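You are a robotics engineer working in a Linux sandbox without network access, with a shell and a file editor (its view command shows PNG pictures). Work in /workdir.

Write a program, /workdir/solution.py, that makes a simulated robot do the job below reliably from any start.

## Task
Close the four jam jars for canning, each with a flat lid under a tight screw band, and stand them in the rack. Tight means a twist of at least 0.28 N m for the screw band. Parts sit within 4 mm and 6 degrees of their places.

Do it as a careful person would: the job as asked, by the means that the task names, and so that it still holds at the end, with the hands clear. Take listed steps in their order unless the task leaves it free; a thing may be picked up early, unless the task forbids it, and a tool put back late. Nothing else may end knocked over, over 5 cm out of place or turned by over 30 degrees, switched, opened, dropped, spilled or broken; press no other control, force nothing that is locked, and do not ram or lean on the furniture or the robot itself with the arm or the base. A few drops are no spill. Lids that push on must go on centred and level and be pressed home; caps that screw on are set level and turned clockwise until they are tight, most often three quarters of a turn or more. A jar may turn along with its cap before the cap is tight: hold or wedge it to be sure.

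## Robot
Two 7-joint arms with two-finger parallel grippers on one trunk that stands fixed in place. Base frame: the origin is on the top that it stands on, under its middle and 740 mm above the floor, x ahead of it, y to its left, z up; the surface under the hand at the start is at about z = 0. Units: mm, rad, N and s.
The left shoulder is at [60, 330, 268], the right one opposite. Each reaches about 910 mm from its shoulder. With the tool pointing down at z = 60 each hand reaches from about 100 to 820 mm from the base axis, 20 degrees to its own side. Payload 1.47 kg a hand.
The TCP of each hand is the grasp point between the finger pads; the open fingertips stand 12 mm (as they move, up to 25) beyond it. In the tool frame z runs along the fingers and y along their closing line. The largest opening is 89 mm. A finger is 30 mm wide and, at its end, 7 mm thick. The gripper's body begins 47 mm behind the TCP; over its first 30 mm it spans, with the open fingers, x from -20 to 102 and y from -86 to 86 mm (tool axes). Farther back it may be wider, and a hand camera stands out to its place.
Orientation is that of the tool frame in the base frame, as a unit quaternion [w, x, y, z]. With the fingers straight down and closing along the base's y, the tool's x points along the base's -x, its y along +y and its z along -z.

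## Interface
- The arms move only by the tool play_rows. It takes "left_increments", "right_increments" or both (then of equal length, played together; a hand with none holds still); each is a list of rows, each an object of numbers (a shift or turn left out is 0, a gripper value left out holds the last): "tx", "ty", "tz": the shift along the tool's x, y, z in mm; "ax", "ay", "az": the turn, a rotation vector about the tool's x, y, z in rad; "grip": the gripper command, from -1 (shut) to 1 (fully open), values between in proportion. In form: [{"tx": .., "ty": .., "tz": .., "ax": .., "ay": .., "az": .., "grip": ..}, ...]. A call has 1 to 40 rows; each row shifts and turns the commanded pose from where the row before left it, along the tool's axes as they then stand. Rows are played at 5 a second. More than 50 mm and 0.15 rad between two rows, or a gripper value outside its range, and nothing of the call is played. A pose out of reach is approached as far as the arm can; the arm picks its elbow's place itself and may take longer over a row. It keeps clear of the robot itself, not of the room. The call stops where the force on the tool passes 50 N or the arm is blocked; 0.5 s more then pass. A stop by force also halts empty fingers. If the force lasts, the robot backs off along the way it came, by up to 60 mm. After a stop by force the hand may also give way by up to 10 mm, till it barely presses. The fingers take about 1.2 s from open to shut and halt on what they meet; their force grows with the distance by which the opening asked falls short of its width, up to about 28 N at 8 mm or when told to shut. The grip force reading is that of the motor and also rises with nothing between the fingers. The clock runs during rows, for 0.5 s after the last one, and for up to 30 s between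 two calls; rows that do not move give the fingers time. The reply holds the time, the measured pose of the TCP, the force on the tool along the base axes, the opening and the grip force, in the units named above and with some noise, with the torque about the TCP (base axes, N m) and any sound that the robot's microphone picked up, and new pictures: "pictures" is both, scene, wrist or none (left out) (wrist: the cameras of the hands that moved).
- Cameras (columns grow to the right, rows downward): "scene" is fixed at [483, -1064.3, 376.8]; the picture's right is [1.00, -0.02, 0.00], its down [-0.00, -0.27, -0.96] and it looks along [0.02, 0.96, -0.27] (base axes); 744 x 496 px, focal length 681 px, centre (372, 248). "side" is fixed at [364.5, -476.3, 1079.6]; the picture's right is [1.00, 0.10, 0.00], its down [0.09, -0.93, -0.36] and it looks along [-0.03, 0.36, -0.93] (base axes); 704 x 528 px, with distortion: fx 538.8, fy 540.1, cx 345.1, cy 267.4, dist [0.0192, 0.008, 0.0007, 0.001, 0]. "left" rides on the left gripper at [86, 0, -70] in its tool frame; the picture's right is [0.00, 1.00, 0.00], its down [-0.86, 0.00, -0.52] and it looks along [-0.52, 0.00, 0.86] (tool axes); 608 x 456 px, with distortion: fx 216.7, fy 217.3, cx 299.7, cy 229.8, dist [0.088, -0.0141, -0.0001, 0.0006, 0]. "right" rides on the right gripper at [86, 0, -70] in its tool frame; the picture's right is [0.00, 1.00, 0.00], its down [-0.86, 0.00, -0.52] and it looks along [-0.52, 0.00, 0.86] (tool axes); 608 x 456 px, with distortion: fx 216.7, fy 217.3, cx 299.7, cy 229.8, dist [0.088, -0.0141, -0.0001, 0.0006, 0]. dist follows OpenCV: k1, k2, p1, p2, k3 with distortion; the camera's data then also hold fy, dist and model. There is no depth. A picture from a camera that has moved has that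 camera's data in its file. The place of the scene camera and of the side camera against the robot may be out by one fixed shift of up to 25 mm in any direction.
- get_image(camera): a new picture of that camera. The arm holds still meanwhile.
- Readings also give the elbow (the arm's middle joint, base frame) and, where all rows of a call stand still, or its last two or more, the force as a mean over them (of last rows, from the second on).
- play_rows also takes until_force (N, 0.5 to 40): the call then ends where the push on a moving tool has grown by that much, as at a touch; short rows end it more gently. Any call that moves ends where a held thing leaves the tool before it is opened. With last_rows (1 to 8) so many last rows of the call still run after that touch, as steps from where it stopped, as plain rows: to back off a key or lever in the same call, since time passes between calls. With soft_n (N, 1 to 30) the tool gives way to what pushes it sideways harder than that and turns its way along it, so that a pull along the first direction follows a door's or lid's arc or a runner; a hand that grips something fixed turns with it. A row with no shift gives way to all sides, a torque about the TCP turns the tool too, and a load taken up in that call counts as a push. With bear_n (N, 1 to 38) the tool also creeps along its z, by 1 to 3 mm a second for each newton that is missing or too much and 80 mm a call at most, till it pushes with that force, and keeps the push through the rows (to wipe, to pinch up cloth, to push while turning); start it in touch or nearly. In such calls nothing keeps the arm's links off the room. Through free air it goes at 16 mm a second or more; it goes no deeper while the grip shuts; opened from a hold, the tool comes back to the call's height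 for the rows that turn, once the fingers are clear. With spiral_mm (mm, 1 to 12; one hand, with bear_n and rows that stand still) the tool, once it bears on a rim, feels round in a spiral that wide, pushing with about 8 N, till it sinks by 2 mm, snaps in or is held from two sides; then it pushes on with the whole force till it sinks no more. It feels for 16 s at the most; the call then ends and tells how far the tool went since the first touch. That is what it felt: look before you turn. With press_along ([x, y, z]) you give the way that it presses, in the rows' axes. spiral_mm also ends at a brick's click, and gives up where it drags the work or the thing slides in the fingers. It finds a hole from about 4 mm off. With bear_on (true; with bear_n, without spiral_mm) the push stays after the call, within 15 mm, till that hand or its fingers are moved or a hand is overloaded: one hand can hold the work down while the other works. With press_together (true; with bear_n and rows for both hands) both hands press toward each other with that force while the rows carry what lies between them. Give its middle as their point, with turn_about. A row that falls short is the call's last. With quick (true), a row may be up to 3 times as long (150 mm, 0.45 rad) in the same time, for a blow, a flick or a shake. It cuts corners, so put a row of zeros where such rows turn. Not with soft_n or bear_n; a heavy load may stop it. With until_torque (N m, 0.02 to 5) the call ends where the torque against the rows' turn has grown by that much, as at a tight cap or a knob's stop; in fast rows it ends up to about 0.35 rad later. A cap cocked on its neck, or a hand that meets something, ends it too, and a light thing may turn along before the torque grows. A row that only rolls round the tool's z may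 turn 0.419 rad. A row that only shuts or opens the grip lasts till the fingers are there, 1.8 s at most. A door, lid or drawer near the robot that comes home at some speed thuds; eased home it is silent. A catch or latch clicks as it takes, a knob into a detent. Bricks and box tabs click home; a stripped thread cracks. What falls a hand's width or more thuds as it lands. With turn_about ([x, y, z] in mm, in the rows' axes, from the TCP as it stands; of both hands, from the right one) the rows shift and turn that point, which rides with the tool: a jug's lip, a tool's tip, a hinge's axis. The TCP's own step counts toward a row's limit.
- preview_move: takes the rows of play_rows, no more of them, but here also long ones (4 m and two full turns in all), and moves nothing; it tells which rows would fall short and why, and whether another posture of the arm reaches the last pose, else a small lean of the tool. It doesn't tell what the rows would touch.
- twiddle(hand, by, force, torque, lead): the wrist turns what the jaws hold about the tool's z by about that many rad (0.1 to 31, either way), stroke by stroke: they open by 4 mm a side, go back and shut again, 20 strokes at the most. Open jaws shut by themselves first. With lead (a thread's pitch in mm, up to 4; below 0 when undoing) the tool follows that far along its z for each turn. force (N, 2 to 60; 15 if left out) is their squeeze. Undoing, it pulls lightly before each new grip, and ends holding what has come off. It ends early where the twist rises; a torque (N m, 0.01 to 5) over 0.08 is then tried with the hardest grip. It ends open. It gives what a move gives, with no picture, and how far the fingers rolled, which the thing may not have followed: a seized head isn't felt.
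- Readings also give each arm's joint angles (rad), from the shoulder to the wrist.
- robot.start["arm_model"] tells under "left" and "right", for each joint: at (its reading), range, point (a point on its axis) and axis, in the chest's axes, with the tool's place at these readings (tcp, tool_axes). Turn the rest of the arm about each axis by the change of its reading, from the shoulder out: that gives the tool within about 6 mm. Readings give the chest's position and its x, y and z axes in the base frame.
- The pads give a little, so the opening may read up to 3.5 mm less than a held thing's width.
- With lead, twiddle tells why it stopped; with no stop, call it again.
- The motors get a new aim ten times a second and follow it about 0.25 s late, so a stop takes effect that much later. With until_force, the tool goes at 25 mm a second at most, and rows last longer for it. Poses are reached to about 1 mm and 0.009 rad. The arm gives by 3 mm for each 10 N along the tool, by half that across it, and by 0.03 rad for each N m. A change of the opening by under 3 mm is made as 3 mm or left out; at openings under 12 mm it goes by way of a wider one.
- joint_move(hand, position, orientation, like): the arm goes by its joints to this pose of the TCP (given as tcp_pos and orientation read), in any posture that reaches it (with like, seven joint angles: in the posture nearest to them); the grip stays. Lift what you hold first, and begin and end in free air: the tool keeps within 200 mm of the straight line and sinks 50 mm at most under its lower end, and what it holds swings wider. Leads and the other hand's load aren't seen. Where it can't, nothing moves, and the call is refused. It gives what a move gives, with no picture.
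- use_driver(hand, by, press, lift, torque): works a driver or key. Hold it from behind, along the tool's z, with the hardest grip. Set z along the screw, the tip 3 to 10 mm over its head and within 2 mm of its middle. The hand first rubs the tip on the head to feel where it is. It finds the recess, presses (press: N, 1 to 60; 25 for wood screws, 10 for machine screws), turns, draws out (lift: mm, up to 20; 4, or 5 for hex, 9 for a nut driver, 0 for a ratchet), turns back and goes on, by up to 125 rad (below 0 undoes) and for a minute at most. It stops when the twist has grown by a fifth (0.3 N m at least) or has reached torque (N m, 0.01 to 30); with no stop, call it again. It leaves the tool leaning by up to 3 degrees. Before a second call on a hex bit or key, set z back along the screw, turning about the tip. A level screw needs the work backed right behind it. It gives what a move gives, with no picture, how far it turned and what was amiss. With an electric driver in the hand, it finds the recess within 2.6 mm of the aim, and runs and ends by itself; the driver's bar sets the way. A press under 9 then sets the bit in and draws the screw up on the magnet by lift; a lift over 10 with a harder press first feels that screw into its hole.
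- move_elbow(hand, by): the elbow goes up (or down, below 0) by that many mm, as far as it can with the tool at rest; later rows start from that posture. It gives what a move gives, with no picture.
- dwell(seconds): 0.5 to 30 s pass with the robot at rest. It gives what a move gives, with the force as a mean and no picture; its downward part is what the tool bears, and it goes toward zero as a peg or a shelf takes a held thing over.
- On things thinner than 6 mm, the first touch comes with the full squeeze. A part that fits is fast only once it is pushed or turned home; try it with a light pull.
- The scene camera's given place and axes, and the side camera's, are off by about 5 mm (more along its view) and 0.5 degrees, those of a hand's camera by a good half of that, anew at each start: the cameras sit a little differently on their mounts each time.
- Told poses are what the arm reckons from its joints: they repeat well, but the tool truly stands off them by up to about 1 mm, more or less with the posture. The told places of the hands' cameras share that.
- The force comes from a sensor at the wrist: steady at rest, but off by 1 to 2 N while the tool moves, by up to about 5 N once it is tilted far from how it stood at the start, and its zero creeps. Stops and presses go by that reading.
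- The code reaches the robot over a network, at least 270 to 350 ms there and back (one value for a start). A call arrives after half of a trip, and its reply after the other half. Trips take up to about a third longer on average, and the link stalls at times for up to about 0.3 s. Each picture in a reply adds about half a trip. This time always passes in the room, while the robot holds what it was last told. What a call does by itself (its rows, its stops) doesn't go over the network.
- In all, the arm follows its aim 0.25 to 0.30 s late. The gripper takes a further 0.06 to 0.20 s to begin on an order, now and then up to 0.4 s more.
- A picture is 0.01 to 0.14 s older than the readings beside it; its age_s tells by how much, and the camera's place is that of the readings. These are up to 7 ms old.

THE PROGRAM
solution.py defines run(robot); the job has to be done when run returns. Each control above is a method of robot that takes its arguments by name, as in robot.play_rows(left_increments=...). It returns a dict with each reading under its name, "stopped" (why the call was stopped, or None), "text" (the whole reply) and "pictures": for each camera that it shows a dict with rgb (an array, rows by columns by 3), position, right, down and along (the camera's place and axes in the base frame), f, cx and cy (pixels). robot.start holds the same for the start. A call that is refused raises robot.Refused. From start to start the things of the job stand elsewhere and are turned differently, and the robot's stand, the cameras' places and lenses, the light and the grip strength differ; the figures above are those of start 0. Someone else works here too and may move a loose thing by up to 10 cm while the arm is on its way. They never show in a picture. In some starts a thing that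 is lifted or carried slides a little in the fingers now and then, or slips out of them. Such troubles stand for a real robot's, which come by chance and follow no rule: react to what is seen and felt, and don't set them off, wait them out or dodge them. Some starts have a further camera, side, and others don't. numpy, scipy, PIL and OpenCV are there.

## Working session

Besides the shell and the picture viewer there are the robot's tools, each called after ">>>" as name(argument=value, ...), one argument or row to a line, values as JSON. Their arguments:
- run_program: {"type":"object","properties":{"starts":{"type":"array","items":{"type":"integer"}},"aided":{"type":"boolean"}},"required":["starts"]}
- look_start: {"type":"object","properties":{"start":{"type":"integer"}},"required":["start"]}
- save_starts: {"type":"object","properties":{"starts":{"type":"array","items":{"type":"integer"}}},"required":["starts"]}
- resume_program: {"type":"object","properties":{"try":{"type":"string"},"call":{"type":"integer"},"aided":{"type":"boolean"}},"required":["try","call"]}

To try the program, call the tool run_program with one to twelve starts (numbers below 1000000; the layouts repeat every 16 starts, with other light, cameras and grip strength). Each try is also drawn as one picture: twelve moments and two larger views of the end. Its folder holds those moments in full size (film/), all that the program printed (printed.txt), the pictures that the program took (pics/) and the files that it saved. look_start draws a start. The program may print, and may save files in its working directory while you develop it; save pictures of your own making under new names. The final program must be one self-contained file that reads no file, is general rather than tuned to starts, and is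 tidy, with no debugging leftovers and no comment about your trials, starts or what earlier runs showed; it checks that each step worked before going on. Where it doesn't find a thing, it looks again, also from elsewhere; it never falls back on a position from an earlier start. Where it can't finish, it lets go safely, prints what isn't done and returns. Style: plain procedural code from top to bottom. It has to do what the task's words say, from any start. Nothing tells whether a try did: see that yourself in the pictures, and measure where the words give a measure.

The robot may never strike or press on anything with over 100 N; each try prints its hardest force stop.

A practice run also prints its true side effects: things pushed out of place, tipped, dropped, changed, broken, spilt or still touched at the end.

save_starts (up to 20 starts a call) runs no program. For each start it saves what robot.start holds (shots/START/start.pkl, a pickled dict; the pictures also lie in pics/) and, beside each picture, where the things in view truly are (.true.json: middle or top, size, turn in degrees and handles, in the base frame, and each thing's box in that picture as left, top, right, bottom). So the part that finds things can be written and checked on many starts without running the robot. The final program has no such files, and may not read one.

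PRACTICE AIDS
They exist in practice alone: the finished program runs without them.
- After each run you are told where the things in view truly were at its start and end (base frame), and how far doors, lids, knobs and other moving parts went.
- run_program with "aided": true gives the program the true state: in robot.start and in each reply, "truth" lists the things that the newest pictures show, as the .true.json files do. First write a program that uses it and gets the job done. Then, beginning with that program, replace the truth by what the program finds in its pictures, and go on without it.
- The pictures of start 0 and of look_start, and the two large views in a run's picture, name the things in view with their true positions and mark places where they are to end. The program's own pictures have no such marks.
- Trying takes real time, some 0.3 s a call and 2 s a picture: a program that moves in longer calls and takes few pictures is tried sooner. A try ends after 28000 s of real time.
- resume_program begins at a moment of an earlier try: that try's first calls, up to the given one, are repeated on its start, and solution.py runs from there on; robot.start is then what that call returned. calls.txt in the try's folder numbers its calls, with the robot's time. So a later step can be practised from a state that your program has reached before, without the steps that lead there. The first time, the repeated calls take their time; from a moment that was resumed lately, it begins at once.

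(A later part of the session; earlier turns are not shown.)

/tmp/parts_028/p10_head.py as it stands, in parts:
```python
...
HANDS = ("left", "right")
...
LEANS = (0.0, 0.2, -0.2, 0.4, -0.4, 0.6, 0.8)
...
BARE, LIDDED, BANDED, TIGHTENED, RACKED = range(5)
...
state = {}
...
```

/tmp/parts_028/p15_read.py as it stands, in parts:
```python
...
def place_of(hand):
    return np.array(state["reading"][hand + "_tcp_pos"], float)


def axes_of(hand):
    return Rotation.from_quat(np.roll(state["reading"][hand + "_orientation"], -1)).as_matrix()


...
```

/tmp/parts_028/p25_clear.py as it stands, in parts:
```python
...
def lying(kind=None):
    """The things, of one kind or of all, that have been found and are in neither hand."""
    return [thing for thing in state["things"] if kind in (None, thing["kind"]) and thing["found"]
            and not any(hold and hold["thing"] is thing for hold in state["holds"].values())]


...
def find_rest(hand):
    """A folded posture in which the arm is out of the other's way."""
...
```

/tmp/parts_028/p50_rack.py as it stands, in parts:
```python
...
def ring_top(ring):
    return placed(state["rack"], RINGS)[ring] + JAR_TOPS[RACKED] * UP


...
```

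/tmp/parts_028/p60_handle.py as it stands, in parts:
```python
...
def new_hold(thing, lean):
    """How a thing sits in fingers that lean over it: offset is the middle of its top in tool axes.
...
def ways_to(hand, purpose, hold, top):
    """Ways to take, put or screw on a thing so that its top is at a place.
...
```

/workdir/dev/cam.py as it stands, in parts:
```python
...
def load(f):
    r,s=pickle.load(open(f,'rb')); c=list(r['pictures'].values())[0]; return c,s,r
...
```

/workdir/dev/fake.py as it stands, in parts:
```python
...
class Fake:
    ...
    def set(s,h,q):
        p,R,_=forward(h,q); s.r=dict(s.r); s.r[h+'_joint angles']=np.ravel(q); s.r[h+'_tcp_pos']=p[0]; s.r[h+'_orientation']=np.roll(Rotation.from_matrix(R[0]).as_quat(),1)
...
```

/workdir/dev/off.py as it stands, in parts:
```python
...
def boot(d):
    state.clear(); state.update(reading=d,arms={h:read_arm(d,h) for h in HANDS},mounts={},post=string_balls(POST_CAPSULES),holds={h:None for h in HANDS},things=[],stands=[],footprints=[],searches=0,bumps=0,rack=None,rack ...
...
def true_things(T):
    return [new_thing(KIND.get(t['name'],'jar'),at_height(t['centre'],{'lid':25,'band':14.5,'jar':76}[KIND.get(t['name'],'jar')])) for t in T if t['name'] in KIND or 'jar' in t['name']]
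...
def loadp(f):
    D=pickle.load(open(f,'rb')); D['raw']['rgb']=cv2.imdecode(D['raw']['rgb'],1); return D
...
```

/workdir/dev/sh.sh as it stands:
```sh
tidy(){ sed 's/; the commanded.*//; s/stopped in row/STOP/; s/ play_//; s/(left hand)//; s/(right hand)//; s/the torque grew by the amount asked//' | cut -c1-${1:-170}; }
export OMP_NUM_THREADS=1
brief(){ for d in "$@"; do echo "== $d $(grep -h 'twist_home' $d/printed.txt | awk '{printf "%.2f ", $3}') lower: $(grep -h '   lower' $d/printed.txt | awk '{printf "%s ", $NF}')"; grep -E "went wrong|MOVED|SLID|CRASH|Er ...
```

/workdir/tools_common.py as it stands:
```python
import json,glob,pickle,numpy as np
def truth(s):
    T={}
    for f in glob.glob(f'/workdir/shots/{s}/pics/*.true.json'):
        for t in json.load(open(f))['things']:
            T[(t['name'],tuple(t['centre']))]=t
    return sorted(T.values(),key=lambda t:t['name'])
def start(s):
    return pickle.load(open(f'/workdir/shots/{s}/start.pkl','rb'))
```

```bash
cd /workdir; cat parts/p60_handle.py; cat dev/t_f4.py
```

```text
# ---------------------------------------------------------------- taking and putting

def new_hold(thing, lean):
    """How a thing sits in fingers that lean over it: offset is the middle of its top in tool axes.

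    An open jar is held by its shoulder and a closed one by its band; a fallen one may be held across its glass.
    """
    across = thing["tilt"].any() and abs(lean) > 0.7
    ahead, _, up = tool_down(0.0, lean)
    kind = "band" if thing["stage"] >= BANDED and not across else thing["kind"]
    tip = tip_length(2 * RADIUS[kind])
    overlap = tip - DEPTH[kind] - {"jar": 27, "lid": 0, "band": 15}[kind] * abs(np.sin(lean))
    offset = tip * UP + overlap * up - 10 * np.sin(lean) * ahead
    if across:
        offset = (tip - 7.5) * UP + (HEIGHT["band"] + 17 / abs(np.sin(lean)) if abs(lean) < 1.6 else 48) * up
    return {"thing": thing, "by": kind, "lean": lean, "offset": offset, "fails": 0}


def ways_to(hand, purpose, hold, top):
    """Ways to take, put or screw on a thing so that its top is at a place.

    Each begins with a look. The fingers close along a level line; after a miss they come from another side.
    """
    yaws, tilt = bearing(top - state["arms"][hand]["shoulder"]) + np.linspace(-2.9, 2.9, 25), hold["thing"]["tilt"]
    if tilt.any():
        yaws = bearing(tilt) + np.add.outer([-np.pi / 2, np.pi / 2], np.linspace(-0.4, 0.4, 7)).ravel()
    axes = turn(tilt) @ np.array([tool_down(yaw, hold["lean"], yaw) for yaw in yaws])
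    low = top - axes @ hold["offset"]
    kind, is_jar = hold["by"], hold["thing"]["kind"] == "jar"
    high = low * [1, 1, 0] + HOVER[hold["thing"]["kind"]] * UP
    wide, narrow = OPEN[kind], 2 * RADIUS[kind]
    stages = [(high, axes, wide, hold), ((high + 2 * low) / 3, axes, wide, None), (low, axes, wide, None)]
    if purpose != "take":
        stages.insert(0, (high - (80 if is_jar else 50) * heading(yaws), axes, narrow, hold))
    if purpose == "screw":
        axes = np.array([tool_down(yaw) for yaw in yaws])
        stages += [(low - 4 * UP, axes @ turn(angle * UP), narrow, None) for angle in np.linspace(0, STROKE, 13)[1:]]
        stages.append((low * [1, 1, 0] + HOVER["jar"] * UP, stages[-1][1], narrow, None))
    ways = ways_through(hand, stages, resting(OTHER[hand]), top)
    if (not ways or ways[0]["room"] < 12) and top[0] < 200:
        ways += ways_through(hand, stages, resting(OTHER[hand]), top, UNUSUAL)
    tries = hold["thing"]["tries"]
    return sorted(ways, key=lambda way: way["cost"] + 10 * (tries > 1) * np.cos(2 * yaws[way["choice"]] + 2.4 * tries))


def good_way(hand, purpose, hold, top):
    ways = ways_to(hand, purpose, hold, top)
    return bool(ways) and ways[0]["room"] > 4


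def best_lean(hand, thing):
    """The lean with which a hand best takes a thing and how awkward that is, or None. Failures bring up others."""
    options, rank = [], 0 if thing["upturned"] else thing["tries"] // 2
    for lean in FALLEN_LEANS if thing["tilt"].any() else LEANS:
        ways, strain = ways_to(hand, "take", new_hold(thing, lean), thing["top"]), 2 * abs(lean)
        if ways and ways[0]["room"] > 3:
            options.append((lean, (ways[0]["cost"] - 25).clip(0) / 15 + strain))
            if len(options) > rank and options[-1][1] < strain + 0.4:
                break
    options.sort(key=lambda option: option[1])
    return options[rank % min(len(options), 3)] if options else None


def can_screw(hand, place):
    return good_way(hand, "screw", new_hold(new_thing("band", place), 0.0), at_height(place, BAND_ON_JAR))


def rows_in_reach(hand, postures):
    """Whether the robot itself sees a way through these postures' poses from where the hand is."""
    places, axes, _ = forward(hand, postures)
    rows = [rows_along(axes[k], places[k + 1] - places[k], turn_vector(axes[k].T @ axes[k + 1]), 1, np.zeros(3))[0]
            for k in range(len(places) - 1)]
    return "fall short" not in call("preview_move", **{hand + "_increments": rows})["text"]


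def enter(hand, ways):
    """Go to the beginning of the best of the ways that the robot accepts. False where there is none."""
    failed = []
    for way in ways:
        if len(failed) < 5 and all(length(way["postures"][0] - posture) > 0.5 for posture in failed):
            if travel(hand, way["postures"][0]) and rows_in_reach(hand, way["postures"]):
                return True
            failed.append(way["postures"][0])
    return False


def approach(hand, purpose, hold, target, top_of):
    """Go and look at a target till the plan fits what is seen. Gives where the held thing's top belongs."""
    rest(OTHER[hand])
    for _ in range(4):
        if not enter(hand, ways_to(hand, purpose, hold, top_of())):
            raise Trouble(f"the {hand} hand cannot get at the place")
        if look(hand, target):
            return top_of()
    raise Trouble("things keep moving")


def weight(hand):
    return -call("dwell", seconds=0.5)[hand + "_mean force"][2]


def lifts_jar(hand):
    """Raise the hand a little and tell by the weight whether a jar comes along."""
    glide(hand, place_of(hand) + 8 * UP, step=3)
    return weight(hand) - state["holds"][hand]["tare"] > JAR_WEIGHT / 2


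def grasp(hand, thing, lean):
    """Close the fingers on a thing where it lies."""
    hold = new_hold(thing, lean)
    kind = hold["by"]
    thing["tries"] += 1
    if abs(opening_of(hand) - OPEN[kind]) > 3:
        grip(hand, OPEN[kind])
    low = approach(hand, "take", hold, thing, lambda: thing["top"]) - state["aims"][hand][1] @ hold["offset"]
    low[2] = max(low[2], tip_length(2 * RADIUS[kind]) * np.cos(lean) + 15 * abs(np.sin(lean)) - 0.2)
    hold["tare"] = weight(hand)
    if not (slide(hand, low + 35 * UP, until_force=6) and slide(hand, low, step=4, until_force=6)):
        if place_of(hand)[2] > low[2] + 2.5:
            raise Trouble(f"the fingers met something above the {thing['kind']}")
        glide(hand, place_of(hand) + 0.7 * UP)
    hold["width"] = grip(hand, SHUT[kind])
    if not gripping(hand, kind):
        raise Trouble(f"the fingers missed the {thing['kind']}")
    hold["offset"] = (thing["top"] - place_of(hand)) @ axes_of(hand) * [1, 0, 1]
    state["holds"][hand] = hold
    thing.update(tries=0, losses=0, tilt=np.zeros(3))


def level_load(hand, top):
    """Bring the held thing above a place, lying as it is to lie. Gives the tool's place with its top right there."""
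    hold = state["holds"][hand]
    tilt = turn(hold["thing"]["tilt"])
    yaw = bearing(state["aims"][hand][1][:, 1] @ tilt) + np.pi / 2
    axes = tilt @ tool_down(yaw, hold["lean"], yaw)
    low = top - axes @ hold["offset"]
    glide(hand, at_height(low, place_of(hand)[2]), axes, step=15)
    return low


def lower(hand, top):
    """Let the held thing down at its place till it touches. Gives how much too high it then stands."""
    hold, low = state["holds"][hand], level_load(hand, top)
    axes = state["aims"][hand][1]
    foot = hold["offset"] - HEIGHT[hold["thing"]["kind"]] * axes[2]
    if slide(hand, low + 9 * UP, step=5, until_force=4):
        drift = (place_of(hand) - low + (axes_of(hand) - axes) @ foot) * [1, 1, 0]
        if slide(hand, low - drift - 9 * UP, step=1.4, until_force=3.5):
            raise Trouble(f"there is nothing under the {hold['thing']['kind']}")
    return place_of(hand)[2] - low[2]


def touch_down(hand, way):
    """Let the held thing sink straight down, by no more than a given way, till it rests on something."""
    if slide(hand, place_of(hand) - way * UP, step=1.5, until_force=3.5):
        raise Trouble("there is nothing to set the load on")


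def resting_side(hand, unloaded):
    """The side on which the held thing rests on something, from the torque under a light push."""
    glide(hand, place_of(hand) - 0.8 * UP)
    side = np.cross(UP, np.subtract(state["reading"][hand + "_torque"], unloaded))
    return side / max(length(side), 0.04)


def let_go(hand):
    """Open the fingers and lift them clear."""
    hold = state["holds"][hand]
    hold["thing"]["top"] = place_of(hand) + axes_of(hand) @ hold["offset"]
    state["holds"][hand] = None
    grip(hand, OPEN[hold["by"]])
    rise(hand, max(HOVER["lid"], hold["thing"]["top"][2] + 75))


def grip_anew(hand, hold, back=0.0):
    """Let go of a band that is borne from below, roll back, and take it again squarely."""
    place, axes = state["aims"][hand]
    top = place + axes @ (hold["offset"] * [1, 0, 1])
    state["holds"][hand] = None
    grip(hand, OPEN["band"])
    glide(hand, top + DEPTH["band"] * UP, tool_down(bearing(axes[:, 0])))
    if back:
        screw(hand, -back, 0.0, 0.3, np.zeros(3))
    hold.update(lean=0.0, offset=DEPTH["band"] * UP, width=grip(hand, SHUT["band"]))
    state["holds"][hand] = hold
    if not gripping(hand, "band"):
        raise Trouble("the fingers missed the band")


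def square_up(hand):
    """Take a band that is borne from below anew if it has shifted in the fingers."""
    hold = state["holds"][hand]
    if abs(hold["lean"]) > 0.025 or length((hold["offset"] - DEPTH["band"] * UP)[::2]) > 2.5:
        grip_anew(hand, hold)


def seat(hand, target, top_of, purpose, leeway):
    """Lower the held thing into its place, looking and aiming anew where it catches. False where it stays out.

    A band that seems to stand too high but lifts its jar has found the thread after all.
    """
    hold, shift = state["holds"][hand], np.zeros(3)
    for _ in range(4):
        top = approach(hand, purpose, hold, target, top_of)
        hold["tare"], unloaded = weight(hand), state["reading"][hand + "_torque"]
        if abs(lower(hand, top + shift)) < leeway:
            return True
        shift = 0.7 * shift + NUDGE[hold["thing"]["kind"]] * resting_side(hand, unloaded)
        if lifts_jar(hand):
            touch_down(hand, 20)
            hold["offset"][2] = place_of(hand)[2] - top[2]
            return True
        rise(hand, HOVER[hold["thing"]["kind"]])
    return False


def free_spots():
    """Roomy places on the table, which reaches at least as far as what stands on it; the handiest first."""
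    shoulders = [state["arms"][hand]["shoulder"] for hand in HANDS]
    feet = np.vstack([shoulders, placed(state["leaflet"], SHEET[:2]), state["footprints"]])
    spots = np.array(list(itertools.product(range(0, 800, 15), range(-600, 601, 15), [0.0])))
    spots = spots[Delaunay(feet[:, :2]).find_simplex(spots[:, :2]) >= 0]
    gaps = np.minimum(clutter_gap(spots), length(spots) - 130)
    reaches = np.array([apart(spots, shoulder) for shoulder in shoulders])
    merits = (np.minimum(gaps, 80) + 0.3 * np.minimum(clutter_gap(spots + 170 * UP), 130)
              - 0.5 * (reaches - 620).clip(0).sum(0) - (300 - reaches).clip(0).sum(0))
    chosen = []
    for k in np.argsort(-merits):
        if gaps[k] > 45 and len(chosen) < 24 and all(apart(spots[k], spot) > 55 for spot in chosen):
            chosen.append(spots[k])
    return chosen


def standing_place(hand, hold):
    """The held thing as it would stand on a free spot where, if possible, both hands can work on it, or None."""
    thing = dict(hold["thing"], tilt=np.zeros(3))
    best, most, later = None, -1, new_hold(thing, 0.0)
    for rank, spot in enumerate(free_spots()):
        top = at_height(spot, levels(thing)[-1])
        if most < (3 if rank < 8 else 0) and good_way(hand, "put", dict(hold, thing=thing), top):
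            able = [can_screw(h, top) if later["by"] == "jar" else good_way(h, "take", later, top)
                    for h in (hand, OTHER[hand])]
            if able[0] + 2 * able[1] > most:
                best, most = dict(thing, top=top), able[0] + 2 * able[1]
    return best


def lying_place(hand, hold):
    """A jar that cannot be stood up from this hold as it would lie where it can be taken at a better slant, or None."""
    for spot, tilt in itertools.product(free_spots(), np.pi / 2 * heading(np.arange(8) * np.pi / 4)):
        jar = dict(hold["thing"], tilt=tilt, top=at_height(spot, RADIUS["jar"]) + jam_to_top(hold["thing"], tilt))
        if (clutter_gap(drum(jar, 0)).min() > 15 and good_way(hand, "put", dict(hold, thing=jar), jar["top"])
                and any(good_way(h, "take", new_hold(jar, 1.05), jar["top"]) for h in HANDS)):
            return jar
    return None


def set_aside(hand):
    """Put the held thing down on a free spot, from which it can be taken anew."""
    hold = state["holds"][hand]
    thing, aim = hold["thing"], standing_place(hand, hold) or abs(hold["lean"]) > 1 and lying_place(hand, hold)
    if not aim:
        raise Trouble(f"there is no room to put the {thing['kind']} down")
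    thing["tilt"] = aim["tilt"]
    approach(hand, "put", hold, None, lambda: aim["top"])
    if clutter_gap(drum(aim, 0)).min() < 8 or lower(hand, aim["top"]) > 10:
        state["stands"].append((at_height(aim["top"], HEIGHT["band"]), 20))
        raise Trouble(f"the place for the {thing['kind']} is not free")
    let_go(hand)
    thing.update(top=at_height(thing["top"], aim["top"][2]), shifts=thing["shifts"] + 1)


def handovers(hand):
    """Ways for a hand to hold its part out sideways, each with ways for the other hand to come at it head-on."""
    taker, hold = OTHER[hand], state["holds"][hand]
    kind = hold["thing"]["kind"]
    middles = np.array(list(itertools.product(range(260, 561, 75), range(-225, 226, 75), (280.0, 380.0))))
    costs = apart(middles, np.array([400, 0, 0])) - 3 * np.minimum(clutter_gap(middles), 200)
    for middle, skew in itertools.product(middles[np.argsort(costs)[:30]], (0.0, 0.5, -0.5)):
        side = MIRROR[hand] * np.pi / 2 + skew
        along, axes = heading(side), tool_down(side, np.pi / 2 + hold["lean"], side)[None]
        giving = ways_through(hand, [(middle - axes @ hold["offset"] - back * along, axes, OPEN[kind], hold)
                                     for back in (0, 70)], resting(taker))
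        if giving and giving[0]["room"] > 8:
            axes = np.array([tool_down(side, np.pi / 2, side + np.pi) @ turn(roll * UP) for roll in (-np.pi / 2, np.pi / 2)])
            balls, radii, links = arm_balls(hand, giving[0]["postures"][0], OPEN[kind])
            taking = ways_through(taker, [(middle - back * axes[:, :, 2], axes, OPEN[kind], None) for back in (110, 20)],
                                  (balls[:, links < 7], radii[links < 7]))
            if taking and taking[0]["room"] > 8:
                yield giving[:1], taking[:2]


def turn_over(hand):
    """Pass a part that lay upside down to the other hand, which takes it from the far side."""
    taker, hold = OTHER[hand], state["holds"][hand]
    kind, new = hold["thing"]["kind"], new_hold(hold["thing"], 0.0)
    grip(taker, OPEN[kind])
    for giving, taking in itertools.islice(handovers(hand), 5):
        rest(taker)
        if enter(hand, giving) and enter(taker, taking):
            break
    else:
        raise Trouble("the hands cannot meet")
    outside, axes = state["aims"][taker]
    top = place_of(hand) + axes_of(hand) @ hold["offset"] - HEIGHT[kind] * axes[:, 2]
    if slide(taker, top - axes @ new["offset"], step=5, until_force=6):
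        new["width"] = grip(taker, SHUT[kind])
    if not gripping(taker, kind):
        grip(taker, OPEN[kind])
        glide(taker, outside, axes, step=15)
        raise Trouble(f"the {taker} hand missed the {kind}")
    state["holds"].update({hand: None, taker: new})
    hold["thing"]["upturned"] = False
    grip(hand, OPEN[kind])
    glide(hand, place_of(hand) + 70 * axes[:, 2], step=15)

import fake; from fake import *
for run,fix in (('025_start150',([274,-17,32.],[.86,.51])),('027_start14',None),('027_start7',None),('027_start1',None)):
    d=pickle.load(open(f'/workdir/runs/{run}/start.pkl','rb')); boot(d); D=loadp(sorted(glob.glob(f'/workdir/runs/{run}/p[0-9]*.pkl'))[-1]); state.update(D['state']); state['holds']=dict.fromkeys(HANDS)
    for t in state['things']: t.setdefault('losses',0)
    state['rests']={h:find_rest(h) for h in HANDS}
    F=Fake(d); state.update(robot=F,jar=None,busy=None,footprints=np.array([t['top'] for t in true_things(truth(int(run.split('start')[1])%16))]))
    for h in HANDS: F.set(h,state['rests'][h])
    state['reading']=F.r; state['aims']={h:(place_of(h),axes_of(h)) for h in HANDS}
    if fix:
        jar=[j for j in state['things'] if j['kind']=='jar' and j['stage']==0][0]; jar.update(found=True,top=np.array(fix[0]),tilt=1.57*np.cross(UP,[*fix[1],0]))
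        for l in lying('lid'): l['top']=np.array([527,75,5.])
    jar=[j for j in lying('jar') if j['tilt'].any()][0]; LOG.clear(); err=''
    try:
        for _ in range(3):
            if jar['tilt'].any(): off.take_next(); off.use_load(loaded_hands()[0])
    except Trouble as e: err=str(e)
    print(run,' '.join(LOG),err)
```

```bash
cd /workdir; cat parts/p25_clear.py; cat dev/fake.py; ls runs/028_start165 | head; ls runs/028_start165/*.pkl | tail -3
```

```text
# ---------------------------------------------------------------- what is known of the things

def new_thing(kind, top, found=True):
    """The record of a thing. Its tilt is a turn from upright; a jar's skew is how far its lid lies off its middle.

    It counts the steps with it that failed, the tries in a row to take it, the times in a row that it got lost,
    and how often it was set aside.
    """
    return {"kind": kind, "stage": BARE, "top": top, "tilt": np.zeros(3), "found": found, "upturned": False,
            "skew": np.zeros(3), "askew": False, "fails": 0, "tries": 0, "losses": 0, "shifts": 0}


def face(thing):
    """The kind of part that a thing shows from above."""
    return ("jar", "lid", "band")[min(thing["stage"], BANDED)] if thing["kind"] == "jar" else thing["kind"]


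def astray(jar):
    """Whether a jar is anywhere but upright on the table."""
    return jar["tilt"].any() or jar["top"][2] > JAR_TOPS[jar["stage"]] + 5


def lose(thing):
    thing.update(found=False, losses=thing["losses"] + 1)


def forget(thing):
    state["things"] = [known for known in state["things"] if known is not thing]


def lying(kind=None):
    """The things, of one kind or of all, that have been found and are in neither hand."""
    return [thing for thing in state["things"] if kind in (None, thing["kind"]) and thing["found"]
            and not any(hold and hold["thing"] is thing for hold in state["holds"].values())]


def loaded_hands():
    return [hand for hand in HANDS if state["holds"][hand]]


def missing():
    return [thing for thing in state["things"] if not thing["found"]]


def racked():
    return [jar for jar in lying("jar") if jar["stage"] == RACKED]


# ---------------------------------------------------------------- keeping clear

def seen_from(pose, points):
    """Coordinates of points in the axes of a body that stands at (x, y, yaw)."""
    offset = points - at_height(pose, 0)
    return offset @ heading(pose[2]), offset @ heading(pose[2] + np.pi / 2), offset[..., 2]


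def beyond(*gaps):
    return np.sqrt(sum(np.maximum(gap, 0) ** 2 for gap in gaps))


def wall_gap(points):
    return (state["wall"][:, 3] - points @ state["wall"][:, :3].T).min(-1, initial=np.inf)


def clutter_gap(points, visited=None):
    """Distance of points from all that stands on the table, but for the thing at the visited place."""
    x, y, z = seen_from(state["leaflet"], points)
    slope = (SHEET[3] - SHEET[0]) / length(SHEET[3] - SHEET[0])
    in_front = slope[1] * z - slope[2] * (y - SHEET[0, 1])
    gaps = [beyond(np.abs(x) - SHEET[1, 0], np.max([in_front, np.abs(y) + SHEET[0, 1], z - SHEET[2, 2]], 0)) - 12]
    if state["rack"] is not None:
        x, y, z = seen_from(state["rack"], points)
        x, y = np.abs(x), np.abs(y)
        gaps += [beyond(x - 80, y - 80, z - PLATE_TOP), beyond(beyond(x - 45, y - 45) - 35, z - RING_TOP),
                 beyond(x - 115, y - 33, z - 53)]
    drums = [(thing["top"], RADIUS[thing["kind"]], thing["tilt"]) for thing in lying() + missing()]
    for top, radius, tilt in drums + [(*stand, np.zeros(3)) for stand in state["stands"]]:
        if visited is None or apart(top, visited) > 20:
            x, y, z = np.moveaxis((points - top) @ turn(tilt), -1, 0)
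            gaps.append(beyond(np.hypot(x, y) - radius, z, -z - JAR_TOPS[RACKED]))
    return np.min(gaps, 0)


def ball_gap(middles, radii, other_middles, other_radii):
    """For each posture, the least distance between its balls and a fixed set of balls."""
    gaps = cdist(middles.reshape(-1, 3), other_middles.reshape(-1, 3)).reshape(*middles.shape[:2], -1, len(other_radii))
    return ((gaps - other_radii).min((2, 3)) - radii).min(1)


def clearances(hand, angles, opening, hold, other, visited=None):
    """For each posture, its room toward the things, wall, table, own links, post, other arm and joint ends."""
    middles, radii, links = arm_balls(hand, angles, opening, hold)
    outer, inner = links >= 6, links <= 3
    own = length(middles[:, outer, None] - middles[:, None, inner]) - radii[outer, None] - radii[inner]
    middles, radii, links = middles[:, links > 0], radii[links > 0], links[links > 0]
    margins = np.where(links < 7, 4.0, 0.0)
    lifted = (radii > 10) | (visited is None)
    unseen = (apart(middles, WORK_MIDDLE) - WORK_REACH).clip(0, 300)
    return np.stack([(clutter_gap(middles, visited) - radii - margins).min(1),
                     (wall_gap(middles) - radii - 3 * (4 - margins)).min(1),
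                     (middles[..., 2] - radii - unseen)[:, lifted].min(1),
                     own.min((1, 2)) - 15,
                     ball_gap(middles, radii + 2 * margins, state["post"][:, 1:4], state["post"][:, 4]),
                     ball_gap(middles, radii, *other[:2]) - ARM_GAP,
                     150 * (joint_room(hand, np.atleast_2d(angles)) - 0.04)], 1)


def crowding(rooms):
    return 60 * np.exp(-rooms.clip(-20) / 10).sum(-1)


def ways_through(hand, stages, other, visited=None, variants=USUAL):
    """Clear ways through stages (places, axes, opening, hold) that each offer the same choices.

    A way is a choice with the arm's posture at each stage. The best way comes first.
    """
    places, axes = stages[0][:2]
    choices = np.tile(np.arange(len(places)), len(variants))
    seeds = elbow_up(hand, places[choices], axes[choices], *np.repeat(variants, len(places), 0).T)
    postures, rooms = seeds[:, None], np.full((len(choices), 1), np.inf)
    keep = length(places - 247 * axes[:, :, 2] - state["arms"][hand]["shoulder"])[choices] < 740
    for places, axes, opening, hold in stages:
        choices, postures, rooms = choices[keep], postures[keep], rooms[keep]
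        if not len(choices):
            return []
        angles, keep = solve(hand, places[choices], axes[choices], postures[:, -1])
        postures = np.concatenate([postures, angles[:, None]], 1)
        rooms = np.minimum(rooms, clearances(hand, angles, opening, hold, other, visited))
        keep &= rooms.min(1) > 0
    first = postures[:, 1]
    costs = (crowding(rooms) + np.abs(postures[:, 1:, [2, 4]]).max(1) @ [3, 6] + np.abs(first[:, 6])
             + 2 * np.abs(first - joints(hand)).max(1))
    return [{"choice": choices[k], "postures": postures[k, 1:], "room": rooms[k].min(), "cost": costs[k]}
            for k in np.argsort(costs) if keep[k]]


def upright(hand, places, rolls):
    """Postures with the tool straight down and the camera turned by rolls from outward, and which are in reach."""
    yaws = bearing(places - state["arms"][hand]["shoulder"]) + rolls
    axes = np.array([tool_down(yaw) for yaw in yaws])
    return solve(hand, places, axes, elbow_up(hand, places, axes))


def waypoints(hand, ends, other):
    """Clear postures above the two ends of a route and spread over the table."""
    places, axes, _ = forward(hand, ends)
    shifts = np.array([(x, y, z) for x, y in ((0, 0), (110, 0), (-110, 0), (0, 110), (0, -110)) for z in (50, 130, 230)])
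    near, reached = solve(hand, (places[:, None] + shifts).reshape(-1, 3), axes.repeat(len(shifts), 0),
                          ends.repeat(len(shifts), 0))
    fan = np.array([at_height(state["arms"][hand]["shoulder"] + radius * heading(angle), z)
                    for radius in (280, 400, 530) for angle in np.arange(-1.6, 1.7, 0.4) for z in (240, 400)])
    wide, wide_reached = upright(hand, fan, 0.0)
    wide[:, 6] = np.resize([*ends[:, 6], ends[:, 6].mean(), 0, ends[:, 6].mean()], len(wide))
    postures = np.vstack([near[reached], wide[wide_reached]])
    return postures[clearances(hand, postures, opening_of(hand), state["holds"][hand], other).min(1) > 14]


def leg_is_clear(hand, ends, other, route_ends):
    """Whether a joint move keeps its distance, stays near the straight line and tilts a jar no more than it must."""
    hold = state["holds"][hand]
    count = int(length((ends[1] - ends[0]) * [30, 30, 20, 20, 12, 12, 6])) + 4
    angles = np.vstack([route_ends, np.linspace(*ends, count)])
    places, axes, _ = forward(hand, angles)
    places, tilts = places[2:], length(axes[:, 2] - axes[1, 2])
    if (length(places - np.linspace(places[0], places[-1], count)).max() > 170
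            or places[:, 2].min() < places[[0, -1], 2].min() - 35
            or hold and hold["thing"]["kind"] == "jar" and tilts.max() > tilts[0] + SLIGHT):
        return False
    rooms = clearances(hand, angles, opening_of(hand), hold, other)
    return (rooms > np.minimum(12, rooms[:2].min(0) - 2)).all()


def feelers(hand, ends, other):
    """Postures reached by short clear moves out from the two ends of a route, till the two sets meet."""
    trees = [[ends[0]], [ends[1]]]
    for _ in range(700):
        aim = chance.uniform(ends.min(0) - 0.6, ends.max(0) + 0.6)
        for tree in trees:
            near = min(tree, key=lambda posture: length((posture - aim) * JOINT_WEIGHTS))
            for posture in np.linspace(near, aim, int(length((aim - near) * JOINT_WEIGHTS) / 0.35) + 2)[1:]:
                if not leg_is_clear(hand, np.array([near, posture]), other, ends):
                    break
                near = posture
                tree.append(near)
            met, aim = length(near - aim) < 1e-6, near
        if met:
            return np.vstack(trees)
        trees.reverse()
    return ends[:0]


def find_route(hand, start, goal, other, barred=()):
    """Postures that lead to the goal by clear joint moves, leaving out legs that were refused, or None."""
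    ends = np.array([start, goal])
    for cramped in (False, True):
        between = feelers(hand, ends, other) if cramped else waypoints(hand, ends, other)
        nodes = np.vstack([ends, between])
        costs = cdist(nodes * JOINT_WEIGHTS, nodes * JOINT_WEIGHTS) ** (1 + cramped) + 0.5
        for a, b in barred:
            costs[np.ix_(length(nodes - a) < 0.3, length(nodes - b) < 0.3)] = np.inf
        tested = set()
        while len(tested) < 300:
            before = dijkstra(costs, indices=0, return_predecessors=True)[1]
            route = [1]
            while route[0] > 0:
                route.insert(0, before[route[0]])
            if route[0] < 0:
                break
            legs = set(zip(route, route[1:])) - tested
            if not legs:
                return nodes[route[1:]]
            tested |= legs
            for a, b in legs:
                if not leg_is_clear(hand, nodes[[a, b]], other, ends):
                    costs[a, b] = np.inf
    return None


def find_rest(hand):
    """A folded posture in which the arm is out of the other's way."""
    shoulder = state["arms"][hand]["shoulder"]
    places = np.array([at_height(shoulder + radius * heading(angle), z) for radius in (230, 280)
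                       for angle in np.arange(-1.4, 1.5, 0.1) for z in (340, 420)])
    angles, reached = upright(hand, places, 0.0)
    base = state["arms"][OTHER[hand]]["balls"][:1]
    rooms = clearances(hand, angles, FULL_OPENING, None, (base[:, 1:4], base[:, 4]))
    merit = 0.2 * places[:, 2] - 0.1 * places[:, 0] - np.abs(places[:, 1] - 1.45 * shoulder[1]) - 2 * crowding(rooms)
    return angles[np.where(reached, merit, -np.inf).argmax()]

"""kinematic dry run of the planner with perfect knowledge"""
import off; from off import *
class Fake:
    class Refused(Exception): pass
    def __init__(s,d): s.r={k:v for k,v in d.items() if k!='pictures'}; s.r['stopped']=None; s.n=0; s.tw=0; s.minroom=99; s.log=[]
    def set(s,h,q):
        p,R,_=forward(h,q); s.r=dict(s.r); s.r[h+'_joint angles']=np.ravel(q); s.r[h+'_tcp_pos']=p[0]; s.r[h+'_orientation']=np.roll(Rotation.from_matrix(R[0]).as_quat(),1)
    def joint_move(s,hand,like,**k): s.set(hand,np.array(like)); s.r['stopped']=None; s.n+=1; return s.r
    def preview_move(s,**k): return {'text':'ok'}
    def dwell(s,**k):
        for h in HANDS:
            H=state['holds'][h]; s.r[h+'_mean force']=[0,0,-2.3 if H and H['thing']['kind']=='jar' else 0]; s.r[h+'_torque']=[0,0,s.tw]
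        return s.r
    def play_rows(s,until_force=None,until_torque=None,**k):
        h='left' if 'left_increments' in k else 'right'; rows=k[h+'_increments']; s.r['stopped']=None
        if 'grip' in rows[0]:
            w=(rows[0]['grip']+1)*44.5
            s.r[h+'_gripper_width']=w if w>60 else 53.2 if w>1 else 59.; s.tw=0
            return s.r
        p,R=state['aims'][h]; q=joints(h)
        if until_force==3.5: rows=rows[:7]; s.r['stopped']='force'
        if until_torque==0.15: s.tw=.45; s.r['stopped']='torque'
        for r in rows:
            p=p+R@[r['tx'],r['ty'],r['tz']]; R=R@turn([r['ax'],r['ay'],r['az']]); q,ok=solve(h,p[None],R[None],q)
        s.set(h,q[0]); s.r[h+'_torque']=[0,0,s.tw]; return s.r
off.look=lambda hand,target:True
off.pinpoint=lambda *a:True
off.snap=lambda h:None
LOG=[]
def spy(name,f):
    g=getattr(off,name)
    def w(*a):
        LOG.append(f(*a)); return g(*a)
    setattr(off,name,w)
xy=lambda t:'%d,%d'%tuple(t['top'][:2])
spy('take',lambda h,t,l:f"{h[0].upper()}:{t['kind']}({xy(t)}){'@%.1f'%l if l else ''}")
spy('put_lid',lambda h,j:f'>({xy(j)})'); spy('run_band_down',lambda h,j:'>screw'); spy('tighten',lambda h:'>T'); spy('stow',lambda h,r:'>rack\n   '); spy('set_aside',lambda h:'>ASIDE')
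def dry(s,edit=None,quiet=False):
    true_world(s)
    if edit: edit()
    state['rests']={h:find_rest(h) for h in HANDS}
    F=Fake(start(s)); state.update(robot=F,aims={},jar=None,busy=None,footprints=np.array([t['top'] for t in lying()]))
    for h in HANDS: F.set(h,state['rests'][h])
    state['reading']=F.r; LOG.clear(); t=time.time(); err=''
    try:
        for k in range(45):
            held=[h for h in HANDS if state['holds'][h]]
            if held: off.use_load(held[0])
            elif all(j['stage']==RACKED for j in lying('jar')): break
            else: off.take_next()
        else: err='LOOP'
    except Trouble as e: err='TROUBLE '+str(e)
    if err or not quiet: print(s,err,f'{time.time()-t:.0f}s moves {F.n}\n   ',' '.join(LOG),flush=True)
    return err
if __name__=='__main__':
    for s in map(int,sys.argv[1:]): dry(s)
calls.txt
film
film.png
p001.pkl
p002.pkl
p003.pkl
p004.pkl
p005.pkl
p006.pkl
p007.pkl
runs/028_start165/p119.pkl
runs/028_start165/p120.pkl
runs/028_start165/start.pkl
```

```bash
cd /workdir; ls runs/028_start165/*.png runs/028_start165/film | head -30
```

```text
runs/028_start165/film.png

runs/028_start165/film:
00_0s.png
01_50s.png
02_113s.png
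03_185s.png
04_293s.png
05_457s.png
06_706s.png
07_876s.png
08_1086s.png
09_1337s.png
10_1646s.png
11_2002s.png
```

View /workdir/runs/028_start165/film.png

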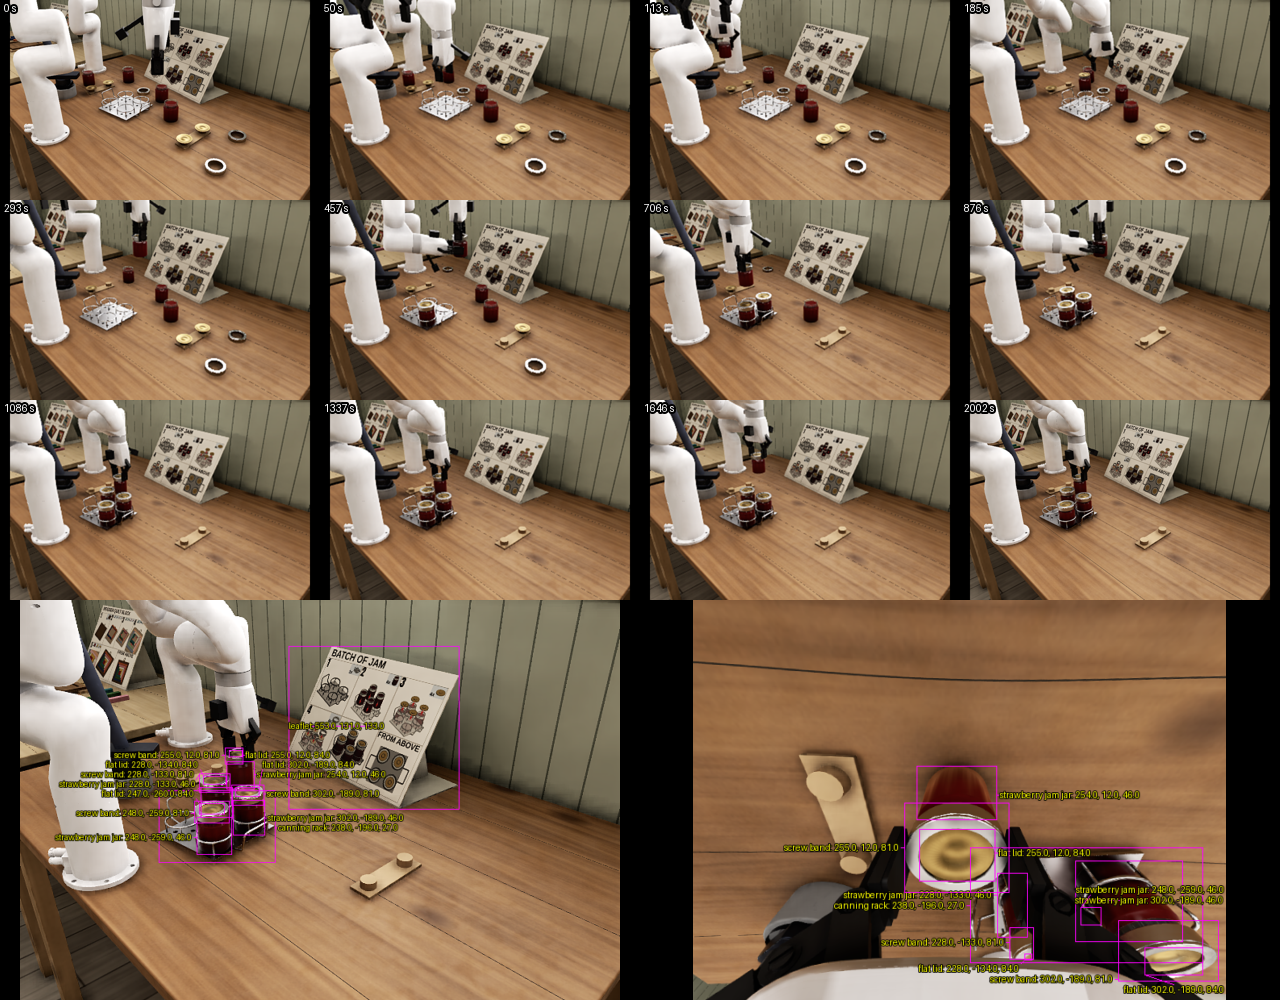

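```bash
cd /workdir/dev; export OMP_NUM_THREADS=1; cat > t_r1.py <<'E'
import fake; from fake import *
run='028_start165'
d=pickle.load(open(f'/workdir/runs/{run}/start.pkl','rb')); boot(d); D=loadp(sorted(glob.glob(f'/workdir/runs/{run}/p[0-9]*.pkl'))[-1]); state.update(D['state']); state['holds']=dict.fromkeys(HANDS)
state['rests']={h:find_rest(h) for h in HANDS}
F=Fake(d); state.update(robot=F,jar=None,busy=None,footprints=np.array([t['top'] for t in true_things(truth(int(run.split('start')[1])%16))]))
for h in HANDS: F.set(h,state['rests'][h])
state['reading']=F.r; state['aims']={h:(place_of(h),axes_of(h)) for h in HANDS}
print(state['rack'],[ring_top(k).round() for k in range(4)]); print([(t['kind'],t['stage'],t['top'].round()) for t in state['things']]); print(state['leaflet'],state['wall'])
jar=[j for j in lying('jar') if j['stage']==TIGHTENED][0]
print({h:state['arms'][h]['shoulder'] for h in HANDS})
for h in HANDS:
  for lean in LEANS:
    hold=new_hold(jar,lean); state['holds'][h]=hold
    w=ways_to(h,'put',hold,ring_top(2)); print(h,lean,len(w),[(round(x['room']),round(x['cost'])) for x in w[:3]], max([x['room'] for x in w],default=0)); state['holds'][h]=None
E
python t_r1.py; grep -n "rack" ../runs/028_start165/printed.txt | cut -c1-200 | head -20
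```

```text
[ 238.01 -195.44   -0.65] [array([ 301., -187.,   88.]), array([ 229., -132.,   88.]), array([ 175., -204.,   88.]), array([ 247., -258.,   88.])]
[('jar', 4, array([ 247., -258.,   88.])), ('jar', 4, array([ 301., -187.,   88.])), ('jar', 4, array([ 229., -132.,   88.])), ('jar', 3, array([255.,  13.,  80.]))]
[554.   130.    -0.89] [[  0.7    0.72   0.   616.99]
 [  0.71   0.71   0.   621.54]
 [  0.7    0.72   0.   612.99]]
{'left': array([ 60. , 330.2, 268.1]), 'right': array([  60. , -329.8,  268.1])}
left 0.0 0 [] 0
left 0.2 0 [] 0
left -0.2 0 [] 0
left 0.4 0 [] 0
left -0.4 0 [] 0
left 0.6 0 [] 0
left 0.8 63 [(10, 45), (10, 47), (10, 48)] 10.234132091709256
right 0.0 4 [(2, 110), (2, 115), (1, 119)] 2.4485233559567607
right 0.2 50 [(11, 45), (8, 46), (8, 47)] 11.469662751839167
right -0.2 18 [(10, 63), (10, 67), (10, 72)] 10.065429144863772
right 0.4 31 [(19, 23), (19, 23), (18, 23)] 18.746473950510207
right -0.4 74 [(11, 55), (14, 56), (11, 59)] 14.231715857639387
right 0.6 33 [(18, 22), (16, 25), (14, 26)] 18.103018501529593
right 0.8 32 [(18, 30), (12, 33), (11, 34)] 18.4591218691663
52:   STOCK missing 0 jar[83, 123, 76] jar[275, 162, 76] jar[446, -51, 76] jar[485, -216, 76] lid[116, 30, 25] lid[182, 96, 25] lid[524, -381, 25] lid[593, -312, 25] band[608, -498, 14] band[359, 27, 
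```

```bash
cd /workdir/dev; export OMP_NUM_THREADS=1; cat ed.py; grep -n "def \|^[A-Z]" off.py | head -40; source sh.sh; cd ..; grep -nE "REFUSED|went wrong|^[A-Z]" runs/028_start166/printed.txt | tail -50 | tidy 190
```

```text
def sub(f,*pairs):
    f='/workdir/parts/'+f+'.py' if '/' not in f else f
    s=open(f).read()
    for a,b in zip(pairs[::2],pairs[1::2]):
        assert s.count(a)==1,(s.count(a),a)
        s=s.replace(a,b)
    open(f,'w').write(s)
def redef(f,name,text):
    import re
    f='/workdir/parts/'+f+'.py'; s=open(f).read()
    m=re.search(r'^def '+name+r'\(.*?(?=^def |^# -----|\Z)',s,re.S|re.M)
    s=s[:m.start()]+(text.strip('\n')+'\n\n\n' if text.strip() else '')+s[m.end():]
    open(f,'w').write(s.rstrip('\n')+'\n\n')
5:KIND={'flat lid':'lid','screw band':'band','strawberry jam jar':'jar'}
6:def boot(d):
8:def true_room(T):
12:def true_things(T):
14:def true_rack(T):
16:def true_world(s):
21:def loadp(f):
23:def runpics(run,ctx=None):
29:def dev(D):
31:def truths(D):
38:def startpics(s,cams=('left','right')):
40:def run7(s,ctx=None):
42:def crop(P,c,half=65,k=3,circles=()):
49:def runlog(run,ctx=None):
56:def pic(run,n):
58:def show(rows): cv2.imwrite('/workdir/view/m.png',np.vstack([np.hstack(r) for r in rows])[...,::-1])
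72:SET_ASIDE right (real 163)
88:TAKE left lid[521. 243.  25.] 0.0 (real 217)
101:PUT_LID left jar[479.4  89.4  76. ] (real 250)
116:TAKE left band[593.  144.   14.5] 0.0 (real 279)
126:RUN_BAND_DOWN left jar[482.6  90.7  78.3] (real 308)
142:TIGHTEN left (real 383)
162:TWIST_HOME left -0.01 (real 547)
174:STOW left 0 (real 662)
195:TAKE left lid[455. 309.  25.] 0.0 (real 762)
205:PUT_LID left jar[686. 381.  76.] (real 786)
221:TAKE left band[482.  405.   14.5] 0.0 (real 816)
231:RUN_BAND_DOWN left jar[688.8 381.3  78.3] (real 839)
248:TIGHTEN left (real 900)
271:TWIST_HOME left -0.013333333333333334 (real 1015)
290:GRIP_ANEW left 7 3.107532111148756 (real 1117)
305:STOW left 1 (real 1167)
326:TAKE right lid[  44. -102.   25.] -0.2 (real 1255)
343:PUT_LID right jar[371. 255.  76.] (real 1293)
367:TAKE left band[ 236.  -306.    14.5] 0.4 (real 1336)
380:SET_ASIDE left (real 1367)
396:TAKE left band[480.   74.1  14.5] 0.0 (real 1411)
405:RUN_BAND_DOWN left jar[371.6 258.6  78.3] (real 1431)
421:TIGHTEN left (real 1493)
441:TWIST_HOME left -0.016666666666666666 (real 1614)
453:STOW left 3 (real 1706)
473:TAKE right lid[ 113. -168.   25.] -0.4 (real 1776)
485:PUT_LID right jar[ 197. -114.   76.] (real 1804)
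499:TAKE right band[ 146.  -228.    14.5] 0.6 (real 1825)
509:SET_ASIDE right (real 1846)
525:TAKE left band[479.9 119.1  14.5] 0.0 (real 1884)
537:RUN_BAND_DOWN left jar[ 197.1 -115.8   78.3] (real 1910)
556:TIGHTEN left (real 1974)
566:  [495] joint_move r REFUSED it found no way there; nothing moved [279. -71. 204.] [0.46, -0.87, 1.14, 2.99, -1.21, 0.64, -0.7]
568:  [497] joint_move r REFUSED it found no way there; nothing moved [279. -71. 204.] [0.46, -0.87, 1.14, 2.99, -1.21, 0.64, -0.7]
570:  [499] joint_move r REFUSED it found no way there; nothing moved [279. -71. 204.] [0.46, -0.87, 1.14, 2.99, -1.21, 0.64, -0.7]
571:  [500] joint_move r REFUSED it found no way there; nothing moved [268. -61. 229.] [0.55, -0.88, 1.1, 2.97, -1.16, 0.72, -0.77]
573:  [502] joint_move r REFUSED it found no way there; nothing moved [279. -71. 204.] [0.46, -0.87, 1.14, 2.99, -1.21, 0.64, -0.7]
575:  [504] joint_move r REFUSED it found no way there; nothing moved [279. -71. 204.] [0.46, -0.87, 1.14, 2.99, -1.21, 0.64, -0.7]
576:  [505] joint_move r REFUSED it found no way there; nothing moved [274. -63. 231.] [0.54, -0.89, 1.06, 2.98, -1.19, 0.7, -0.77]
578:  [507] joint_move r REFUSED it found no way there; nothing moved [274. -63. 231.] [0.54, -0.89, 1.06, 2.98, -1.19, 0.7, -0.77]
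580:  [509] joint_move r REFUSED it found no way there; nothing moved [279. -71. 204.] [0.46, -0.87, 1.14, 2.99, -1.21, 0.64, -0.7]
582:  [511] joint_move r REFUSED it found no way there; nothing moved [279. -71. 204.] [0.46, -0.87, 1.14, 2.99, -1.21, 0.64, -0.7]
584:  [513] joint_move r REFUSED it found no way there; nothing moved [279. -71. 204.] [0.46, -0.87, 1.14, 2.99, -1.21, 0.64, -0.7]
585:  [514] joint_move r REFUSED it found no way there; nothing moved [278. -64. 227.] [0.51, -0.88, 1.07, 2.97, -1.21, 0.68, -0.76]
605:TWIST_HOME left -0.016666666666666666 (real 2188)
617:STOW left 2 (real 2271)
638:CHECK_RACK (real 2348)
646:MAKE_SAFE (real 2365)
648:All four jars are closed tight and stand in the rack.
649:END real 2366
```

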